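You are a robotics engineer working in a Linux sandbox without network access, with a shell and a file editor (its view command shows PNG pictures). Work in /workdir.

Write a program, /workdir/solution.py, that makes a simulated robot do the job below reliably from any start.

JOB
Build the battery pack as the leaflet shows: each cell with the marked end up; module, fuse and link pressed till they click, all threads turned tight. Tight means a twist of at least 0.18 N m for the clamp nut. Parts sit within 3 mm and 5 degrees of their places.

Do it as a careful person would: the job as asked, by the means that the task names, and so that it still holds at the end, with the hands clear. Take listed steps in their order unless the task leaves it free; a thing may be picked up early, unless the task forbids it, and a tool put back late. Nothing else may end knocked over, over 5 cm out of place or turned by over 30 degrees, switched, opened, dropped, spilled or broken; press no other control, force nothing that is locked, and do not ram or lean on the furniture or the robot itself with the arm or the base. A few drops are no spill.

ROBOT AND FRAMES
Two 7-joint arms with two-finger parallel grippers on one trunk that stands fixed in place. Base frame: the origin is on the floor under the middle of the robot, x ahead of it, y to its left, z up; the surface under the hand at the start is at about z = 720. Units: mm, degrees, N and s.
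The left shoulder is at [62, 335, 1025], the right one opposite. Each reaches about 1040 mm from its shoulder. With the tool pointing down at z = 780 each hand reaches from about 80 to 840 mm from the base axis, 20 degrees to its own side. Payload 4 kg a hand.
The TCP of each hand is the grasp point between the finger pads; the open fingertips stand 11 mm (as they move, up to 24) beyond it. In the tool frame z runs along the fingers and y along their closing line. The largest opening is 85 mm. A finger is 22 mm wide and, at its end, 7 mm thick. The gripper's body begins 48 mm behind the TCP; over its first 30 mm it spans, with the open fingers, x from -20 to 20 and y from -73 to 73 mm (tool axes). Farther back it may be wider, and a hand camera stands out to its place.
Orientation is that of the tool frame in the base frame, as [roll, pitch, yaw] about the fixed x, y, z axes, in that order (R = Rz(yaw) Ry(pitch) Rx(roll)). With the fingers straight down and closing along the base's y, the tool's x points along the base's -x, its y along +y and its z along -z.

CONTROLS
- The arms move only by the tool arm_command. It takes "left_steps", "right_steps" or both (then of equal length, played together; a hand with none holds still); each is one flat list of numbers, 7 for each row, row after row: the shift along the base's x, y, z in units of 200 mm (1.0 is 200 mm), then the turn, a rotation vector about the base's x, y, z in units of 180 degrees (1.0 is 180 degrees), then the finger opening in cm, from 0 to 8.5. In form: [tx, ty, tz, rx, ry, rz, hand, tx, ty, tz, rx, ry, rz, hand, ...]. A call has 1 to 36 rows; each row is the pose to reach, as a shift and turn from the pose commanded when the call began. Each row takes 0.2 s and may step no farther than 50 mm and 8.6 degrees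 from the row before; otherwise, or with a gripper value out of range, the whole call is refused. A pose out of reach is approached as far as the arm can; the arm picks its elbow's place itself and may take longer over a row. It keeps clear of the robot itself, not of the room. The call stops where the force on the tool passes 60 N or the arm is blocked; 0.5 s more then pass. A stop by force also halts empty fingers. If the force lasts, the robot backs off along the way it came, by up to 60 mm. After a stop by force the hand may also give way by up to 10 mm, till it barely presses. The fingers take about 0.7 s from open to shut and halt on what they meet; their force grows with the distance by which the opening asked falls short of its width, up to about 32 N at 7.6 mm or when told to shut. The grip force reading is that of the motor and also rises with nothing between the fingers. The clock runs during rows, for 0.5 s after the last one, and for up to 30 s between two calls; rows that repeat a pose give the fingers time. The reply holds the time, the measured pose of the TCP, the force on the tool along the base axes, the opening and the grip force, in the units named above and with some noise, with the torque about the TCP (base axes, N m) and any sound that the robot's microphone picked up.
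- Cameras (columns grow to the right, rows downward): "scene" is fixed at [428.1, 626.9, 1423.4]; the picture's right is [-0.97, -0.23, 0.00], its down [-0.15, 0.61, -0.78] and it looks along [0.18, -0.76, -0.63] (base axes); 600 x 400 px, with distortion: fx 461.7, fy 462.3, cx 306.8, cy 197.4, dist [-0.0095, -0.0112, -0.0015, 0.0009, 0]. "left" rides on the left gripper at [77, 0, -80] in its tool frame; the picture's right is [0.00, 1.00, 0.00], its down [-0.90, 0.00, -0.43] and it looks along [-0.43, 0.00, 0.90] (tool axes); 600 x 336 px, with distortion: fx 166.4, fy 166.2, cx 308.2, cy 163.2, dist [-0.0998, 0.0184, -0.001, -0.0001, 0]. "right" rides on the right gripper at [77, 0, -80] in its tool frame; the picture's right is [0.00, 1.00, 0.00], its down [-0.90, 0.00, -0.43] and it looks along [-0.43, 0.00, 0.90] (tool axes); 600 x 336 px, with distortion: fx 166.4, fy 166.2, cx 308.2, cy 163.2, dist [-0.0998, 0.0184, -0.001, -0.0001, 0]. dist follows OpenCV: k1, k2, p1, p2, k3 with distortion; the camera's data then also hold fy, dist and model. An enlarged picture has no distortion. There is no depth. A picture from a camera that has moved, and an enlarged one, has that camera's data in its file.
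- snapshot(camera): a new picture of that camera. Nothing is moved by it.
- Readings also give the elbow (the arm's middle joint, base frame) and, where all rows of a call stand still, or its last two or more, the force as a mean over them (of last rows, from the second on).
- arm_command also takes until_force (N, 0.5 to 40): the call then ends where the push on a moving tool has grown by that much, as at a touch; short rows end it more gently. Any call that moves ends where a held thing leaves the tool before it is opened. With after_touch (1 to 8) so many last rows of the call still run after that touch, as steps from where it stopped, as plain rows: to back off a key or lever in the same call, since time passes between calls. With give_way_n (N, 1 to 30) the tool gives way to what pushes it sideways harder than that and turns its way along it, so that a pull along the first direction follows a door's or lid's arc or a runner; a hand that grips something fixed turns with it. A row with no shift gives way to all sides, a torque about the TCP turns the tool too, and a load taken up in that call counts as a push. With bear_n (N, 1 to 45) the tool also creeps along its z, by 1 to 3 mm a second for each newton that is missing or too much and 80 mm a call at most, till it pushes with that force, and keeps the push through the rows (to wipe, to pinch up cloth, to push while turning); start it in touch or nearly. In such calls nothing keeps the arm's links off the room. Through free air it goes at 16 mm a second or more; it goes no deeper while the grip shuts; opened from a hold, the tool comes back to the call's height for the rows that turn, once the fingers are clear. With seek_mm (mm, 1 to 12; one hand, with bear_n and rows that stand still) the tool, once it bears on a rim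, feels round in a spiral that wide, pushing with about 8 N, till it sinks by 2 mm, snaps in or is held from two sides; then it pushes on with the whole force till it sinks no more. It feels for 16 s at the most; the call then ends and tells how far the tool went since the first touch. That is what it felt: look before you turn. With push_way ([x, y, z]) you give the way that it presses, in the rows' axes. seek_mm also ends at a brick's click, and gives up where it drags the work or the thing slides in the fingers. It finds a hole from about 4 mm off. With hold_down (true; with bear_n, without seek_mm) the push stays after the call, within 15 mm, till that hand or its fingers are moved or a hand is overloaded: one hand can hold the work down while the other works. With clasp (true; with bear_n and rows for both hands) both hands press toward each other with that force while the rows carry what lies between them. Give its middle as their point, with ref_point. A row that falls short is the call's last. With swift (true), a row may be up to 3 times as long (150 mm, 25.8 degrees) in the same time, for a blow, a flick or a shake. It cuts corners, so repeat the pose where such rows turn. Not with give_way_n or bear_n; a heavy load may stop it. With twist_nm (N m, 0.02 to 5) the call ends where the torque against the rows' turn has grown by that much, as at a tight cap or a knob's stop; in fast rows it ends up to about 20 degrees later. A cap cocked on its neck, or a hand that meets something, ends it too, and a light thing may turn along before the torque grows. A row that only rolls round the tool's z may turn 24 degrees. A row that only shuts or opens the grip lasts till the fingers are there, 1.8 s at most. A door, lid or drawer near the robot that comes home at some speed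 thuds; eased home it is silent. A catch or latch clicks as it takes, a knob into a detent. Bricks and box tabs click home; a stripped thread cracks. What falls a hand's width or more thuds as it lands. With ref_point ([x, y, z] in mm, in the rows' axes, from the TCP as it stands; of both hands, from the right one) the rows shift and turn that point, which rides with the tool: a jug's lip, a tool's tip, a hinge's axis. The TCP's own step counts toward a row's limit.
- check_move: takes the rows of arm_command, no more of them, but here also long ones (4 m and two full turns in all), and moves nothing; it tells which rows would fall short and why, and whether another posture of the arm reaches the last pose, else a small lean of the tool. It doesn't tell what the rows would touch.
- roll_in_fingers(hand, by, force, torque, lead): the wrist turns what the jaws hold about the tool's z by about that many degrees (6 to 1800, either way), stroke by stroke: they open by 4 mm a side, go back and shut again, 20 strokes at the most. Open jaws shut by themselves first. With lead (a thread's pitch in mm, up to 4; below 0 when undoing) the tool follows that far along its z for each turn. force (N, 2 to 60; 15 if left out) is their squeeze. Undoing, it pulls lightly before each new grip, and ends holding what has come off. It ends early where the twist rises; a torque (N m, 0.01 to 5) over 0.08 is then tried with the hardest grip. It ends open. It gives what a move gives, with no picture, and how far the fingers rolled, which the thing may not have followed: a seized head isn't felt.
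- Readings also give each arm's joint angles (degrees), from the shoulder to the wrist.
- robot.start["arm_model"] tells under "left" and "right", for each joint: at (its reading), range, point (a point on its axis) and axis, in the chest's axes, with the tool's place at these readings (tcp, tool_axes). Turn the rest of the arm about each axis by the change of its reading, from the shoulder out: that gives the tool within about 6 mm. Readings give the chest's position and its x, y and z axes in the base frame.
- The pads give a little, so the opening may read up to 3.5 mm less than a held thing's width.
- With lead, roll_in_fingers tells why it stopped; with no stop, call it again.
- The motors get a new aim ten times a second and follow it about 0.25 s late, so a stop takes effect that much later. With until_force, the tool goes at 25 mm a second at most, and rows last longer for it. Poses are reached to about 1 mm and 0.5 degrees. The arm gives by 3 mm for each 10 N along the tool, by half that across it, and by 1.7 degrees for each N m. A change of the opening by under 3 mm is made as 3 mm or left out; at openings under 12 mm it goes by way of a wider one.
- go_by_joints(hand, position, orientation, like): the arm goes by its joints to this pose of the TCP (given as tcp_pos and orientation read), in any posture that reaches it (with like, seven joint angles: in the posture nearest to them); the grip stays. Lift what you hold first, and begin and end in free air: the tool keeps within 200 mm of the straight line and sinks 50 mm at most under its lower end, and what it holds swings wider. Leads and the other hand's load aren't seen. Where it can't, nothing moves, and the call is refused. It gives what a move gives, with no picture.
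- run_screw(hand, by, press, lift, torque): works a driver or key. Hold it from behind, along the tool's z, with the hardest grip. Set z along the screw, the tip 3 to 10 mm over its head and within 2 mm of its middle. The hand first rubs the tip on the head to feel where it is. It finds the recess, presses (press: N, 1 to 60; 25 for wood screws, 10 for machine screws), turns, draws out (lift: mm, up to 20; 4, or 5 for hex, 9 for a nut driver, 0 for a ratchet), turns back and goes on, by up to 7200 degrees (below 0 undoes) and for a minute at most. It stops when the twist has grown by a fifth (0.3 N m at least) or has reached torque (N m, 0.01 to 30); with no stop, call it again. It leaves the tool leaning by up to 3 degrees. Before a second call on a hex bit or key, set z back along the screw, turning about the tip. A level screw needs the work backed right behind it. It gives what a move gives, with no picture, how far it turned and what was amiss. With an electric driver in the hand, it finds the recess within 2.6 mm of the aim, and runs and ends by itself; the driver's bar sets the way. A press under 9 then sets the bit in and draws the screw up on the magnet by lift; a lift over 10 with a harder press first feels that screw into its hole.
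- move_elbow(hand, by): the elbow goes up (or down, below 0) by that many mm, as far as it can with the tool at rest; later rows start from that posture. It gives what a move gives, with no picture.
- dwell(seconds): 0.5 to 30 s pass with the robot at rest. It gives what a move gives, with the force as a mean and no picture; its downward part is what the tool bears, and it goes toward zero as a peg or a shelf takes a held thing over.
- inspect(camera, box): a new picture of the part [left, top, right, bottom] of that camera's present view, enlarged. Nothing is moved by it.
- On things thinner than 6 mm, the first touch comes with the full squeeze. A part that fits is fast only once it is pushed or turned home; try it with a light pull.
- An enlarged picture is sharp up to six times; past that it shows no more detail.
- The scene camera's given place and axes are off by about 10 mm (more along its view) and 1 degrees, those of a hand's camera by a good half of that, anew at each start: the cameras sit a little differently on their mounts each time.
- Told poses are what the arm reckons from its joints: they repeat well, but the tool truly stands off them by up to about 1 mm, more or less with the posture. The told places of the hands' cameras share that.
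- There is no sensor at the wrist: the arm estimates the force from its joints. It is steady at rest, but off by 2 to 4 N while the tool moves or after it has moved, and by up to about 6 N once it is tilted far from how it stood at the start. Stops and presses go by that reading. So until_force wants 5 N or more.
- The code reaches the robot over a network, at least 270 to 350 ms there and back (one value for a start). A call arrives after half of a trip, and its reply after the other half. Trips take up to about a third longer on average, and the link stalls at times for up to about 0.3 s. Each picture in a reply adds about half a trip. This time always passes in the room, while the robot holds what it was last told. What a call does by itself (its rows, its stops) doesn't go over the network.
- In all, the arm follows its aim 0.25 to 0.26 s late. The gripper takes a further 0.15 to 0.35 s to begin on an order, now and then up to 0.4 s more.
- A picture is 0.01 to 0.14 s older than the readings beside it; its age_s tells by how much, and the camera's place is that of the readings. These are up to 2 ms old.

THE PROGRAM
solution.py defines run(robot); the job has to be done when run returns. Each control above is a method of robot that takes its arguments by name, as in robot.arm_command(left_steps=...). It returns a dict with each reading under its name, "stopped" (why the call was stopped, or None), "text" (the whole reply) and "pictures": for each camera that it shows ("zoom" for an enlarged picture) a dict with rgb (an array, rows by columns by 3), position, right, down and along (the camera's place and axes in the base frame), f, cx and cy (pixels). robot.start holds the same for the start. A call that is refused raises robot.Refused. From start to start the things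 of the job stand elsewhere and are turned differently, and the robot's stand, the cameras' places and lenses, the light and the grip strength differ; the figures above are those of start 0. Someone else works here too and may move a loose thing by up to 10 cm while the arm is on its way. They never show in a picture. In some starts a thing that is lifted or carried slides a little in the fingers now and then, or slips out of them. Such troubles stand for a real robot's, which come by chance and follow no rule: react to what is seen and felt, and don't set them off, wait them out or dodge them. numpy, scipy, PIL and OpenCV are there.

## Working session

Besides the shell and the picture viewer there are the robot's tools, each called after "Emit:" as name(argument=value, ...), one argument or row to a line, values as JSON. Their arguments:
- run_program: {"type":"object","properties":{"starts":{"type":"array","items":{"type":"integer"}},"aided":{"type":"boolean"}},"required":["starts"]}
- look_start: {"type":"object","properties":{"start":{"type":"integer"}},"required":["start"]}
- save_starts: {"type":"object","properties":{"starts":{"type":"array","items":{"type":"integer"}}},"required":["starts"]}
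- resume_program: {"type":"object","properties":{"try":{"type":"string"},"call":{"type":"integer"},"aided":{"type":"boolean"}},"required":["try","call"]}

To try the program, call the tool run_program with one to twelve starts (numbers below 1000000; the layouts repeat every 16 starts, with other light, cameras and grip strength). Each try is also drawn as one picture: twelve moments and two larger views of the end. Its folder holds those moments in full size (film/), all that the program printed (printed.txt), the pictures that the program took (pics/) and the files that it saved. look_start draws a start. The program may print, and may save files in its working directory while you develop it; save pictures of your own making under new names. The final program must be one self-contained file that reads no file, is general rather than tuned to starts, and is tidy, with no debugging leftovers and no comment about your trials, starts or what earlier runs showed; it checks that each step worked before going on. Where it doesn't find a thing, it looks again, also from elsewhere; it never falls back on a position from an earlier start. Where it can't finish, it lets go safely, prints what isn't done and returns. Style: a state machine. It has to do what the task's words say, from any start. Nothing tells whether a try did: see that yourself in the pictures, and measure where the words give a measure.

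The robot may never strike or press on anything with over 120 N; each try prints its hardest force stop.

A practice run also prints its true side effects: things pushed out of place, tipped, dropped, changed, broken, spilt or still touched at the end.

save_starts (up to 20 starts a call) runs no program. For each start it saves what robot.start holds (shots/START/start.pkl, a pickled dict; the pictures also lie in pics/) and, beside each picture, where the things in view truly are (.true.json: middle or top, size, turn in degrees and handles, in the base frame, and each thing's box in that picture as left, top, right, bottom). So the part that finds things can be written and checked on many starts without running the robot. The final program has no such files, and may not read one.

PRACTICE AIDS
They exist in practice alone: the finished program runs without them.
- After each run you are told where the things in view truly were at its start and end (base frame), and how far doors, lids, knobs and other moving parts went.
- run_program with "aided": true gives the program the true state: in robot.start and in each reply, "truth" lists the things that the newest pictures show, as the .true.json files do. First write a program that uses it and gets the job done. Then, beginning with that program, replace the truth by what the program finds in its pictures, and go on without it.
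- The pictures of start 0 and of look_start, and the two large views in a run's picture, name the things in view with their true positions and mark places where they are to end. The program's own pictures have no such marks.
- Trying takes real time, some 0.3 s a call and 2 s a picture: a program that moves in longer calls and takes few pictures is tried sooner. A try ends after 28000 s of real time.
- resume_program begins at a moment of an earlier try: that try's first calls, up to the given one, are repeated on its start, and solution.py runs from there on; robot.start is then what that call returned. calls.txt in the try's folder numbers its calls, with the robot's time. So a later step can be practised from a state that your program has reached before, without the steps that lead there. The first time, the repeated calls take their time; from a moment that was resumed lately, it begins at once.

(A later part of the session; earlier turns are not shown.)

```bash
cd /workdir; ls; ls src tools runs | head -100; wc -l src/*.py tools/*.py
```

```text
pics
runs
shots
solution.py
src
start0
tools
v
runs:
002_start0
003_start0
004_start0
005_start13
006_start0
007_start14
008_start0
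009_start0
010_start0
011_start4
011_start5
011_start6
012_start0
012_start102
012_start119
012_start136
012_start153
012_start17
012_start171
012_start189
012_start34
012_start51
012_start68
012_start85
013_start189
013_start202
013_start223
013_start51

src:
a_base.py
b_parts.py
c_view.py
c_vision.py
d_hand.py

tools:
cal.pkl
dev.py
exp2.py
exp_base.py
geo.py
meas.py
mont.py
pal.npy
t_cal.py
x0_right.npy
  136 src/a_base.py
  142 src/b_parts.py
   97 src/c_view.py
  198 src/c_vision.py
  164 src/d_hand.py
   35 tools/dev.py
   69 tools/exp2.py
   61 tools/exp_base.py
   30 tools/geo.py
   31 tools/meas.py
   14 tools/mont.py
   21 tools/t_cal.py
  998 total
```

```bash
cd /workdir; cat src/a_base.py src/b_parts.py
```

```text
"""Builds the battery pack with two arms, guided by their hand cameras.

Lengths are in mm, angles in degrees, forces in N. A pose is a 4 x 4 matrix. The cradle's frame
lies in the middle of its label: x points from the sockets to the cells, y along the row, z up.
"""
import itertools
from dataclasses import dataclass, field
from functools import cached_property

import cv2
import numpy as np
from numpy.linalg import inv, norm
from scipy.optimize import least_squares
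from scipy.spatial import cKDTree
from scipy.spatial.transform import Rotation

TABLE = 720.0
UP = np.array([0.0, 0.0, 1.0])


class Setback(Exception):
    """A step did not work; the state machine looks round and tries again."""


# ---------------------------------------------------------------- geometry

def frame(x=0.0, y=0.0, z=0.0, roll=0.0, pitch=0.0, yaw=0.0):
    pose = np.eye(4)
    pose[:3, :3] = Rotation.from_euler("xyz", [roll, pitch, yaw], degrees=True).as_matrix()
    pose[:3, 3] = x, y, z
    return pose


def pointing(point, yaw=0.0, lean=0.0):
    """Tool pose with the fingers down; a positive lean lowers the camera's side."""
    return frame(*point, pitch=180 - lean, yaw=yaw)


def apply(pose, points):
    return np.asarray(points, float) @ pose[:3, :3].T + pose[:3, 3]


def shifted(pose, shift):
    pose = pose.copy()
    pose[:3, 3] += shift
    return pose


def stepped(pose, step):
    """The pose shifted by step[:3] and turned about its own origin by the rotation vector step[3:]."""
    pose = shifted(pose, step[:3])
    pose[:3, :3] = cv2.Rodrigues(np.radians(np.asarray(step[3:], float)))[0] @ pose[:3, :3]
    return pose


def step_between(start, end):
    turn = Rotation.from_matrix(end[:3, :3] @ start[:3, :3].T).as_rotvec(degrees=True)
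    return np.r_[end[:3, 3] - start[:3, 3], turn]


def unit(vectors):
    return vectors / np.maximum(norm(vectors, axis=-1, keepdims=True), 1e-9)


def dot(a, b):
    return np.sum(a * b, axis=-1)


def angle(a, b):
    return np.degrees(np.arccos(np.clip(dot(unit(a), unit(b)), -1, 1)))


def angle_about(axis, a, b):
    return np.degrees(np.arctan2(dot(axis, np.cross(a, b)), dot(a, b)))


def heading(pose):
    return np.degrees(np.arctan2(pose[1, 0], pose[0, 0]))


def spaced(low, high, gap):
    return np.linspace(low, high, int(np.ceil((high - low) / gap)) + 1)


def grid(*axes):
    return np.stack(np.meshgrid(*axes, indexing="ij"), -1).reshape(-1, len(axes)).astype(float)


def excess(value, start, span):
    """A penalty that begins at start and is 1 a span further on."""
    return np.maximum((value - start) / span, 0) ** 2


# ---------------------------------------------------------------- the gripper's shape

def tip_length(opening):
    """How far the fingertips stand beyond the TCP."""
    return np.interp(opening, [0, 20, 40, 60, 85], [24.3, 24.3, 22.8, 19.0, 11.0])


def gripper_boxes(opening):
    """Low and high corners of boxes round the gripper, in the tool frame; the pads come first."""
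    tip, inner = tip_length(opening), opening / 2
    finger = [[(-11, inner, tip - 38), (11, inner + 7.5, tip)],
              [(-7, inner, tip - 38), (7, inner + 12.5, tip - 6.5)],
              [(-14.5, inner, tip - 50), (14.5, inner + 32, tip - 38)],
              [(-20, max(inner - 8, 0), -50), (20, inner + 20, tip - 44)],
              [(-8, inner, -88), (8, max(63, inner + 34), tip - 50)]]
    both = [box for (x0, y0, z0), (x1, y1, z1) in finger
            for box in ([(x0, y0, z0), (x1, y1, z1)], [(x0, -y1, z0), (x1, -y0, z1)])]
    body = [[(-20, -42, -100), (20, 42, -48)], [(-38, -38, -140), (38, 38, -100)],
            [(-46, -46, -310), (46, 46, -140)], [(-55, -25, -118), (-20, 25, -82)],
            [(20, -21, -118), (98, 21, -83)], [(35, -47, -165), (80, 47, -140)]]
    return np.array(both + body, float)


def box_corners(boxes):
    picks = np.array(list(itertools.product((0, 1), repeat=3)))
    return boxes[:, picks, np.arange(3)].reshape(-1, 3)


def box_distance(boxes, points):
    """The smallest distance between any box and any point; negative inside."""
    if not len(points):
        return np.inf
    beyond = np.maximum(boxes[:, None, 0] - points, points - boxes[:, None, 1])
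    return (norm(np.maximum(beyond, 0), axis=2) + np.minimum(beyond.max(axis=2), 0)).min()


def crosses(boxes, eye, points):
    """Which lines of sight from the eye to the points pass through a box."""
    rays = np.where(np.abs(points - eye) < 1e-6, 1e-6, points - eye)
    cuts = (boxes[:, None] - eye) / rays[None, :, None]
    enter, leave = cuts.min(axis=2).max(axis=2), cuts.max(axis=2).min(axis=2)
    return ((enter < leave) & (enter < 1) & (leave > 0)).any(axis=0)


# ---------------------------------------------------------------- the parts' shapes

# Hue range, saturation range and value range of each colour once the mat has its known tint.
COLOURS = {
    "red": ((-20, 11), (0.42, 1), (0.15, 2)), "orange": ((11, 33), (0.6, 1), (0.2, 2)),
    "yellow": ((40, 66), (0.6, 1), (0.2, 2)), "wood": ((22, 50), (0.25, 0.6), (0.25, 2)),
    "green": ((95, 175), (0.28, 1), (0.1, 2)), "blue": ((208, 242), (0.52, 1), (0.16, 2)),
    "purple": ((246, 295), (0.3, 1), (0.12, 2)), "mat": ((190, 228), (0.2, 0.5), (0.33, 2)),
    "pale": ((-60, 300), (0, 0.2), (0.36, 2)), "dark": ((-60, 300), (0, 1), (0, 0.3)),
}
COLOUR_CODE = {name: code for code, name in enumerate(COLOURS, 1)}
MAT_TINT = np.array([110.0, 140.0, 165.0])


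class Solid:
    """An upright convex prism of one colour."""

    def __init__(self, outline, bottom, top, colour):
        self.outline, self.bottom, self.top, self.colour = np.array(outline, float), bottom, top, colour
        self.corners = np.array([(*point, z) for z in (bottom, top) for point in self.outline])
        self.sides = np.roll(self.outline, -1, axis=0) - self.outline
        flanks = unit(np.c_[self.sides[:, 1], -self.sides[:, 0]])
        self.normals = np.vstack([np.c_[flanks, np.zeros(len(flanks))], UP, -UP])
        self.offsets = np.r_[dot(flanks, self.outline), top, -bottom]

    def depth(self, points):
        """How deep the points lie in the solid; negative outside."""
        return (self.offsets - points @ self.normals.T).min(axis=1)

    def hides(self, eye, points):
        slope = (points - eye) @ self.normals.T
        cuts = (self.offsets - 0.05 - self.normals @ eye) / np.where(np.abs(slope) < 1e-9, 1e-9, slope)
        enter, leave = np.where(slope < 0, cuts, 0).max(axis=1), np.where(slope < 0, 1, cuts).min(axis=1)
        return enter < np.minimum(leave, 1)

    def skin(self, gap, inset=0.0):
        """Points on the surface with their normals, at least inset from the rims."""
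        lengths = np.r_[0, np.cumsum(norm(self.sides, axis=1))]
        along = spaced(0, lengths[-1], gap)[:-1] + inset if inset or len(self.sides) > 4 else np.concatenate(
            [spaced(low, high, gap)[:-1] for low, high in zip(lengths, lengths[1:])])
        side = np.minimum(np.searchsorted(lengths, along, "right") - 1, len(self.sides) - 1)
        rim = self.outline[side] + unit(self.sides[side]) * (along - lengths[side])[:, None]
        heights = spaced(self.bottom + inset, self.top - inset, gap) if self.top - self.bottom >= 2 * inset else []
        face = grid(*[spaced(low + inset, max(high - inset, low + inset), gap)
                      for low, high in zip(self.outline.min(axis=0), self.outline.max(axis=0))])
        face = face[(self.offsets[:-2] - face @ self.normals[:-2, :2].T).min(axis=1) > inset - 0.01]
        layers = [(rim, z, self.normals[side]) for z in heights]
        layers += [(face, self.top, [UP] * len(face)), (face, self.bottom, [-UP] * len(face))]
        return (np.vstack([np.c_[flat, np.full(len(flat), z)] for flat, z, _ in layers]),
                np.vstack([np.reshape(normals, (-1, 3)) for _, _, normals in layers]))


def block(length, width, bottom, top, colour, x=0.0, y=0.0):
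    corners = np.array([(-1, -1), (1, -1), (1, 1), (-1, 1)]) * (length / 2, width / 2)
    return Solid(corners + (x, y), bottom, top, colour)


def rod(diameter, bottom, top, colour, x=0.0, y=0.0):
    turns = np.radians(np.arange(0, 360, 15))
    return Solid(np.c_[np.cos(turns), np.sin(turns)] * diameter / 2 + (x, y), bottom, top, colour)


@dataclass(eq=False)
class Kind:
    """What a part looks like. Its frame has z up when it is built in; the first solid is its body."""
    name: str
    solids: list
    period: float = 180.0                       # it is the same after this turn about z; 0 if it is round
    holes: list = field(default_factory=list)   # upright holes, as solids
    gap: float = 4.0                            # spacing of the points whose colours are compared

    @property
    def colour(self):
        return self.solids[0].colour

    @cached_property
    def corners(self):
        return np.vstack([solid.corners for solid in self.solids])

    @cached_property
    def points(self):
        """Points all over the part, for keeping the gripper clear of it."""
        return np.vstack([solid.skin(4.0)[0] for solid in self.solids])

    @cached_property
    def spots(self):
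        """Points of known colour on the outside, their normals and their colour codes."""
        found = []
        for solid in (solid for solid in self.solids if solid.colour):
            points, normals = solid.skin(self.gap, 1.5)
            covered = [other.depth(points + normals * 0.3) > 0 for other in self.solids if other is not solid]
            covered += [hole.depth(points) > -1.5 for hole in self.holes]
            keep = ~np.any(covered + [np.zeros(len(points), bool)], axis=0)
            found.append(np.c_[points, normals, np.full(len(points), COLOUR_CODE[solid.colour])][keep])
        found = np.vstack(found)
        return found[:, :3], found[:, 3:6], found[:, 6].astype(int)

    @cached_property
    def halo(self):
        """Points a little way off the body, where its colour must not show, and their normals."""
        points, normals = self.solids[0].skin(2 * self.gap)
        points = points + 6 * normals
        keep = np.all([solid.depth(points) < -3 for solid in self.solids if solid.colour], axis=0)
        return points[keep], normals[keep]

    @cached_property
    def spins(self):
        return [frame(yaw=yaw) for yaw in np.arange(0, 360, self.period or 15)]


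SLOT_Y = (np.arange(8) - 3.5) * 24.0
ROW_X, POST_Y, POST_TOP, BLOCK_TOP, PLATE = 22.0, 108.0, 79.0, 24.0, 12.0

CRADLE = Kind("cradle", period=360, gap=7, solids=[
    *[block(12, 21, -0.1, 0.1, "red", 0, y) for y in SLOT_Y[1::2]],
    *[block(0.2, 21, 8, 20, "red", 8, y) for y in SLOT_Y[1::2]],
    block(14, 26, 0, 10.8, "yellow", -25, -75), block(14, 32, 0, 12.6, None, -25, -12),
    block(11, 36, 0, 7.7, None, -25, 60), block(90, 240, -PLATE, -0.1, "dark", 2),
    block(28, 196, 0, BLOCK_TOP, None, ROW_X + 0.1),
    *[rod(5.8, 0, POST_TOP, None, ROW_X, y) for y in (-POST_Y, POST_Y)]])
CELL = Kind("cell", period=0, gap=5, solids=[
    rod(18.4, -25, 25, "green"), rod(18.4, 25, 32, "red"), rod(18.4, -32.5, -25, None),
    rod(7, 32, 32.5, None), rod(13, -32.6, -32.5, "pale")])
CLAMP = Kind("clamp", gap=9, solids=[block(27, 232, -5, 0, "orange"), block(27, 194, -13, -5, "orange")],
             holes=[*[rod(11, -13, 0, None, 0, y) for y in SLOT_Y],
                    *[rod(7.2, -5, 0, None, 0, y) for y in (-POST_Y, POST_Y)]])
STRIP = Kind("contact strip", gap=7, solids=[
    block(26, 232, -1.6, 0, "green"), block(16, 12, 0, 10, "pale"),
    *[block(10, 34, 0, 0.1, None, 0, y) for y in (-72, -24, 24, 72)],
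    *[rod(4, -7, -1.6, None, 0, y) for y in SLOT_Y]],
    holes=[rod(7.2, -1.6, 0, None, 0, y) for y in (-POST_Y, POST_Y)])
NUT = Kind("nut", period=0, solids=[rod(25, -5, 5, "purple"), rod(12, -10, -5, None)],
           holes=[rod(6.7, -10, 5, None)])
MODULE = Kind("guard module", period=360, gap=3, solids=[
    block(24, 46, -1.6, 0, "blue"), block(17, 24, 0, 9.2, "pale", 0, -4),
    Solid([(-12, 23), (-12, 14.5), (-3.5, 23)], 0, 0.1, "pale"), block(5, 29.5, -8.8, -1.6, None)])
FUSE = Kind("fuse", solids=[block(9, 29, -9.5, 9.5, "red"),
                            *[block(0.8, 8, -20.5, -9.5, None, 0, y) for y in (-8, 8)]])
LINK = Kind("link", solids=[block(12, 22, -10.5, 10.5, "yellow"),
                            *[rod(3.6, -20.5, -10.5, None, 0, y) for y in (-5.5, 5.5)]])
```

```bash
cd /workdir; cat src/c_view.py src/c_vision.py
```

```text
# ---------------------------------------------------------------- pictures

HIDDEN = 255


def picture_pose(picture):
    pose = np.eye(4)
    axes = np.array([picture["right"], picture["down"], picture["along"]]).T
    pose[:3, :3], pose[:3, 3] = Rotation.from_matrix(axes).as_matrix(), picture["position"]
    return pose


class Camera:
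    """A hand camera: where it is said to sit, the measured correction to that, and its colour cast."""

    def __init__(self, picture, tool):
        self.f, self.centre = picture["f"], np.array([picture["cx"], picture["cy"]])
        self.distortion = picture["dist"][:2]
        self.size = np.array(picture["rgb"].shape[1::-1], float)
        self.told = inv(tool) @ picture_pose(picture)
        self.correction = np.eye(4)
        self.gain = np.ones(3)

    @property
    def on_tool(self):
        return self.told @ self.correction

    def box_round(self, tool, points):
        local = apply(inv(tool @ self.on_tool), points)
        flat = np.clip(local[:, :2] / np.maximum(local[:, 2:], 1), -2, 2)
        radius = np.minimum(dot(flat, flat), 4)[:, None]
        pixels = self.centre + self.f * flat * (1 + self.distortion[0] * radius + self.distortion[1] * radius ** 2)
        low, high = np.clip(pixels.min(axis=0), 0, self.size), np.clip(pixels.max(axis=0), 0, self.size)
        half = np.clip((high - low) / 2 + 2, self.size / 12, self.size / 2)
        middle = np.clip((low + high) / 2, half, self.size - half)
        return np.clip(np.r_[middle - half, middle + half], 0, np.r_[self.size, self.size])


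class View:
    """An undistorted picture, with the pose and the opening of the hand that took it."""

    def __init__(self, picture, camera, tool, opening):
        self.rgb, self.f, self.centre = picture["rgb"], picture["f"], np.array([picture["cx"], picture["cy"]])
        self.camera, self.told, self.tool, self.opening = camera, picture_pose(picture), tool, opening

    @property
    def pose(self):
        return self.told @ self.camera.correction

    def project(self, points):
        pose = self.pose
        local = (points - pose[:3, 3]) @ pose[:3, :3]
        return self.centre + self.f * local[..., :2] / np.maximum(local[..., 2:], 1e-3)

    def shows(self, points, margin=0.0):
        """Which points lie in the picture, or no more than margin outside it."""
        half = np.array(self.rgb.shape[1::-1]) / 2
        depth = (points - self.pose[:3, 3]) @ self.pose[:3, 2]
        outside = (np.abs(self.project(points) - half) - half).max(axis=1)
        return (depth > 30) & (outside * depth < margin * self.f)

    @cached_property
    def colours(self):
        """The colour code of each pixel; 0 for none of the known ones, HIDDEN behind the fingers."""
        tinted = cv2.GaussianBlur(self.rgb.astype(np.float32), (0, 0), 0.7) * np.float32(self.camera.gain / 255)
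        hsv = cv2.cvtColor(tinted, cv2.COLOR_RGB2HSV)
        hsv[..., 0] = (hsv[..., 0] + 60) % 360 - 60
        codes = np.zeros(hsv.shape[:2], np.uint8)
        for name, ranges in reversed(COLOURS.items()):
            codes[cv2.inRange(hsv, *np.transpose(ranges)) > 0] = COLOUR_CODE[name]
        for box in gripper_boxes(self.opening)[:6] + [[-1.0] * 3, [1.0] * 3]:
            pixels = self.project(apply(self.tool, box_corners(box[None])))
            cv2.fillConvexPoly(codes, cv2.convexHull(pixels.round().astype(np.int32)), HIDDEN)
        return np.pad(codes[1:-1, 1:-1], 1, constant_values=HIDDEN)

    def colour_at(self, pixels):
        height, width = self.colours.shape
        return self.colours[np.clip(pixels[..., 1] + 0.5, 0, height - 1).astype(int),
                            np.clip(pixels[..., 0] + 0.5, 0, width - 1).astype(int)]

    def rgb_at(self, pixels):
        return cv2.remap(self.rgb, pixels.astype(np.float32), None, cv2.INTER_LINEAR).astype(np.float32)

    def ray_to_height(self, pixels, height):
        rays = np.c_[(pixels - self.centre) / self.f, np.ones(len(pixels))] @ self.pose[:3, :3].T
        return self.pose[:3, 3] + rays * (height - self.pose[2, 3]) / rays[:, 2:]


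def balance_colours(camera, views):
    """Sets the camera's gains so that the mat, the commonest bluish thing on the bench, has its tint."""
    bench = grid(spaced(500, 760, 6), spaced(-350, 300, 6), [TABLE])
    seen = np.vstack([view.rgb_at(view.project(bench)[None])[0] for view in views])
    seen = seen[seen.sum(axis=1) > 120]
    blueness = (seen[:, 2] - seen[:, 0]) / seen.sum(axis=1)
    camera.gain = MAT_TINT / np.median(seen[blueness > np.median(blueness)], axis=0)


# ---------------------------------------------------------------- finding things in pictures

def likeness(kind, views, turn, places):
    """How well the part, so turned, fits the views at each of these places: about 1 at best."""
    points, normals, codes = kind.spots
    groups = (codes[:, None] == np.unique(codes)).astype(float)
    points, normals, halo, halo_normals = (apply(turn, each) for each in (points, normals, *kind.halo))
    credit, seen = np.zeros((2, len(places), groups.shape[1]))
    spill, around = np.zeros((2, len(places)))
    for view in views:
        shown = view.shows(places, margin=np.ptp(points, axis=0).max() / 2)
        toward = unit(view.pose[:3, 3] - places[shown])
        colours = view.colour_at(view.project(places[shown, None] + points))
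        weights = np.maximum(toward @ normals.T - 0.15, 0) * (colours != HIDDEN)
        credit[shown] += (weights * ((colours == codes) - 0.5 * (colours == COLOUR_CODE["mat"]))) @ groups
        seen[shown] += weights @ groups
        colours = view.colour_at(view.project(places[shown, None] + halo))
        weights = (np.abs(toward @ halo_normals.T) < 0.5) & (colours != HIDDEN)
        spill[shown] += (weights & (colours == COLOUR_CODE[kind.colour])).sum(axis=1)
        around[shown] += weights.sum(axis=1)
    shares = np.sqrt(seen)
    return dot(shares, credit / (seen + 0.5)) / (shares.sum(axis=1) + 0.1) - 0.5 * spill / (around + 1)


def likeness_at(kind, views, pose):
    return likeness(kind, views, shifted(pose, -pose[:3, 3]), pose[None, :3, 3])[0]


def coloured_places(colour, views, places, margin):
    """Those places near which the colour shows in a fair share of the views."""
    votes, voters = np.zeros((2, len(places)))
    offsets = grid([-margin, 0, margin], [-margin, 0, margin], [0])
    for view in views:
        shown = np.flatnonzero(view.shows(places))
        colours = view.colour_at(view.project(places[shown, None] + offsets))
        votes[shown] += (colours == COLOUR_CODE[colour]).any(axis=1)
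        voters[shown] += (colours != HIDDEN).all(axis=1)
    return places[votes > 0.45 * voters]


def search(kind, views, area, rests, most=1):
    """The likeliest poses, well apart, with their likeness. A rest is a height with the turns to try there."""
    found = []
    for height, turns in rests:
        places = coloured_places(kind.colour, views, np.c_[area, np.full(len(area), height)], kind.gap)
        rough = places[::max(len(places) // 150, 1)]
        if len(places):
            scores = np.array([likeness(kind, views, turn, rough) for turn in turns])
            leads = np.argsort(-scores, axis=None)[:15 + 6 * most]
            for which in np.unique(leads // len(rough)):
                near = cKDTree(rough[leads[leads // len(rough) == which] % len(rough)]).query(places)[0] < 14
                found += [(score, shifted(turns[which], place))
                          for score, place in zip(likeness(kind, views, turns[which], places[near]), places[near])]
    best = []
    for score, pose in sorted(found, key=lambda entry: -entry[0]):
        if len(best) < most and all(norm(pose[:2, 3] - other[:2, 3]) > 17 for _, other in best):
            best.append((score, pose))
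    return best


def outline_points(kind, solid, pose, view):
    """Points on the visible outline of one solid of a part, with their outward directions in the picture."""
    pixels = view.project(apply(pose, solid.corners))
    starts = cv2.convexHull(pixels.astype(np.float32), returnPoints=False).ravel()
    ends = np.roll(starts, -1)
    sides = pixels[ends] - pixels[starts]
    lengths = np.r_[0, np.cumsum(norm(solid.corners[ends] - solid.corners[starts], axis=1))]
    along = spaced(0.4, lengths[-1] - 0.4, max(lengths[-1] / 160, 1.2))
    side = np.searchsorted(lengths, along) - 1
    share = ((along - lengths[side]) / np.diff(lengths)[side])[:, None]
    points = solid.corners[starts[side]] * (1 - share) + solid.corners[ends[side]] * share
    outward = unit(sides[side, ::-1] * [1, -1])
    outward *= np.sign(dot(outward, pixels[starts[side]] - pixels.mean(axis=0)))[:, None]
    eye = apply(inv(pose), view.pose[:3, 3])
    hidden = [other.hides(eye, points) for other in kind.solids if other is not solid]
    keep = ~np.any(hidden + [np.zeros(len(points), bool)], axis=0)
    return apply(pose, points[keep]), outward[keep]


def find_edges(view, points, outward, colour, reach):
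    """Where the colour ends, within reach of each outline point.

    Returns the points that could be seen, the normals of the planes from the camera through their
    edges, and which of them had an edge.
    """
    scale = view.f / norm(points.mean(axis=0) - view.pose[:3, 3])
    band = int(np.clip(round(scale), 2, 5))
    offsets = np.arange(-int(reach * scale) - 2 * band, int(reach * scale) + 2 * band + 1)
    centres = view.project(points)
    colours = view.colour_at(centres[:, None] + offsets[:, None] * outward[:, None])
    sums = [np.cumsum(mask, axis=1) for mask in (colours == COLOUR_CODE[colour], colours == HIDDEN)]
    inner, middle, outer = sums[0][:, :-2 * band], sums[0][:, band:-band], sums[0][:, 2 * band:]
    fall = (2 * middle - inner - outer) / band * (sums[1][:, 2 * band:] == sums[1][:, :-2 * band])
    cuts = offsets[band:-band] + 0.5
    best = np.argmax(fall - 0.3 * np.abs(cuts) / cuts[-1], axis=1)
    edges = centres + cuts[best, None] * outward
    profile = view.rgb_at(edges[:, None] + np.linspace(-2.5, 2.5, 11)[:, None] * outward[:, None])
    contrast = profile[:, :1] - profile[:, -1:]
    inside = np.clip(dot(profile - profile[:, -1:], contrast) / (dot(contrast, contrast) + 1), 0, 1)
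    edges += (inside.sum(axis=1) / 2 - 2.75)[:, None] * outward
    planes = unit(np.c_[outward, -dot(outward, edges - view.centre) / view.f] @ view.pose[:3, :3].T)
    found = fall.max(axis=1) > 0.7
    seen = found | (view.colour_at(centres) != HIDDEN)
    return points[seen], planes[seen], found[seen]


def fit_outline(kind, views, guess, play, axes=np.eye(3), reach=6.0):
    """Moves the part till its outlines lie on the edges in the views.

    play tells how far the guess may be off, along and about the given axes. Returns the pose and the
    share of the visible outline that lies on an edge.
    """
    pose, share = guess, 0.0
    prior = np.kron(np.eye(2), axes.T) / np.array(play, float)[:, None]
    for reach in np.maximum(reach * np.array([1, 1, 0.6, 0.35, 0.2]), 1.5):
        rows = []
        for view, solid in itertools.product(views, kind.solids):
            if solid.colour and solid.top - solid.bottom > 1:
                points, outward = outline_points(kind, solid, pose, view)
                if len(points):
                    points, planes, found = find_edges(view, points, outward, solid.colour, reach)
                    levers = np.radians(np.cross(points - pose[:3, 3], planes))
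                    rows.append(np.c_[planes, levers, dot(planes, view.pose[:3, 3] - points), found])
        rows = np.vstack(rows + [np.zeros((0, 8))])
        slopes, gaps = rows[rows[:, 7] > 0, :6], rows[rows[:, 7] > 0, 6]
        if len(gaps) < 8:
            return pose, 0.0
        step, moved = np.zeros(6), step_between(guess, pose)
        for width in reach * np.array([0.8, 0.4, 0.25]):
            weights = np.sqrt(160 * len(views) / max(len(gaps), 60) / (1 + ((gaps - slopes @ step) / width) ** 2))
            step = np.linalg.lstsq(np.vstack([slopes * weights[:, None], prior]),
                                   np.r_[gaps * weights, -prior @ moved], rcond=None)[0]
        pose, share = stepped(pose, step), np.sum(np.abs(gaps - slopes @ step) < 0.8) / len(rows)
    return pose, share


# ---------------------------------------------------------------- the cradle's label

LABEL_CORNERS = grid([-14, 14], [-104, 104], [0, 22])
MARKS = [(slot % 2 == 1, pose) for slot, y in enumerate(SLOT_Y)
         for pose in (frame(0, y, 0), frame(8.1, y, 13.8, pitch=-90))]


def read_marks(view, cradle):
    """The middles of the label's plus and minus marks: in the cradle's frame and in the picture."""
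    fine, room = 0.25, 26
    across, along = np.meshgrid(*[np.arange(-half - room, half + room + 1) * fine for half in (28, 46)], indexing="ij")
    u, v = np.abs(across[room:-room, room:-room]), np.abs(along[room:-room, room:-room])
    minus = (v < 4) & (u < 1) | (v > 10.7) | (u > 6.2)
    patch = np.stack([across, along, 0 * along], -1)
    found = []
    for plus, mark in MARKS:
        pose = cradle @ mark
        pixels, sight = view.project(apply(pose, patch)), view.pose[:3, 3] - pose[:3, 3]
        if angle(sight, pose[:3, 2]) > 68 or np.any(view.colour_at(pixels[room:-room:8, room:-room:8]) == HIDDEN):
            continue
        shape = (minus | plus & (v < 1) & (u < 4.3)).astype(np.float32)
        shape = cv2.GaussianBlur(shape, (0, 0), 0.8 * norm(sight) / view.f / fine)
        match = cv2.matchTemplate(view.rgb_at(pixels).min(axis=2), shape, cv2.TM_CCOEFF_NORMED)
        _, score, _, (column, row) = cv2.minMaxLoc(match)
        if score > 0.6 and 0 < column < 2 * room and 0 < row < 2 * room:
            shift = [at - room + (low - high) / (2 * (low - 2 * top + high) - 1e-9) for at, (low, top, high) in
                     ((row, match[row - 1:row + 2, column]), (column, match[row, column - 1:column + 2]))]
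            found.append(np.r_[mark[:3, 3], view.project(apply(pose, np.r_[shift, 0] * fine))])
    return np.reshape(found, (-1, 5))


def sight_label(view, near):
    """Looks for the label round this pose. Returns the cradle's rough pose and the marks, or None."""
    area = near[:2, 3] + grid(spaced(-21, 21, 3), spaced(-21, 21, 3))
    turns = [frame(yaw=heading(near) + turn) for turn in spaced(-6, 6, 2)]
    for score, pose in search(CRADLE, [view], area, [(near[2, 3], turns)]):
        marks = read_marks(view, pose)
        if score > 0.35 and len(marks) >= 4:
            pose = fit_label([(view, marks)], pose)[0]
            marks = read_marks(view, pose)
            if len(marks) >= 4 and np.ptp(marks[:, 1]) > 70:
                return pose, marks
    return None


def fit_label(sightings, guess, camera=None):
    """The cradle's pose from marks in views, and how far they miss; with a camera, that is calibrated too."""
    def misses(x):
        if camera:
            camera.correction = stepped(np.eye(4), x[4:])
        pose = frame(*x[:3], yaw=x[3])
        return np.concatenate([(view.project(apply(pose, marks[:, :3])) - marks[:, 3:]).ravel()
                               * norm(view.pose[:3, 3] - x[:3]) / view.f for view, marks in sightings])

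    def residuals(x):
        return np.r_[misses(x) / 0.5, (x[2] - guess[2, 3]) / 1.0, x[4:] / np.repeat([8.0, 0.8], 3)[:len(x) - 4]]

    start = np.r_[guess[:3, 3], heading(guess), np.zeros(6 if camera else 0)]
    x = least_squares(residuals, start, loss="soft_l1").x
    return frame(*x[:3], yaw=x[3]), np.median(np.abs(misses(x)))
```

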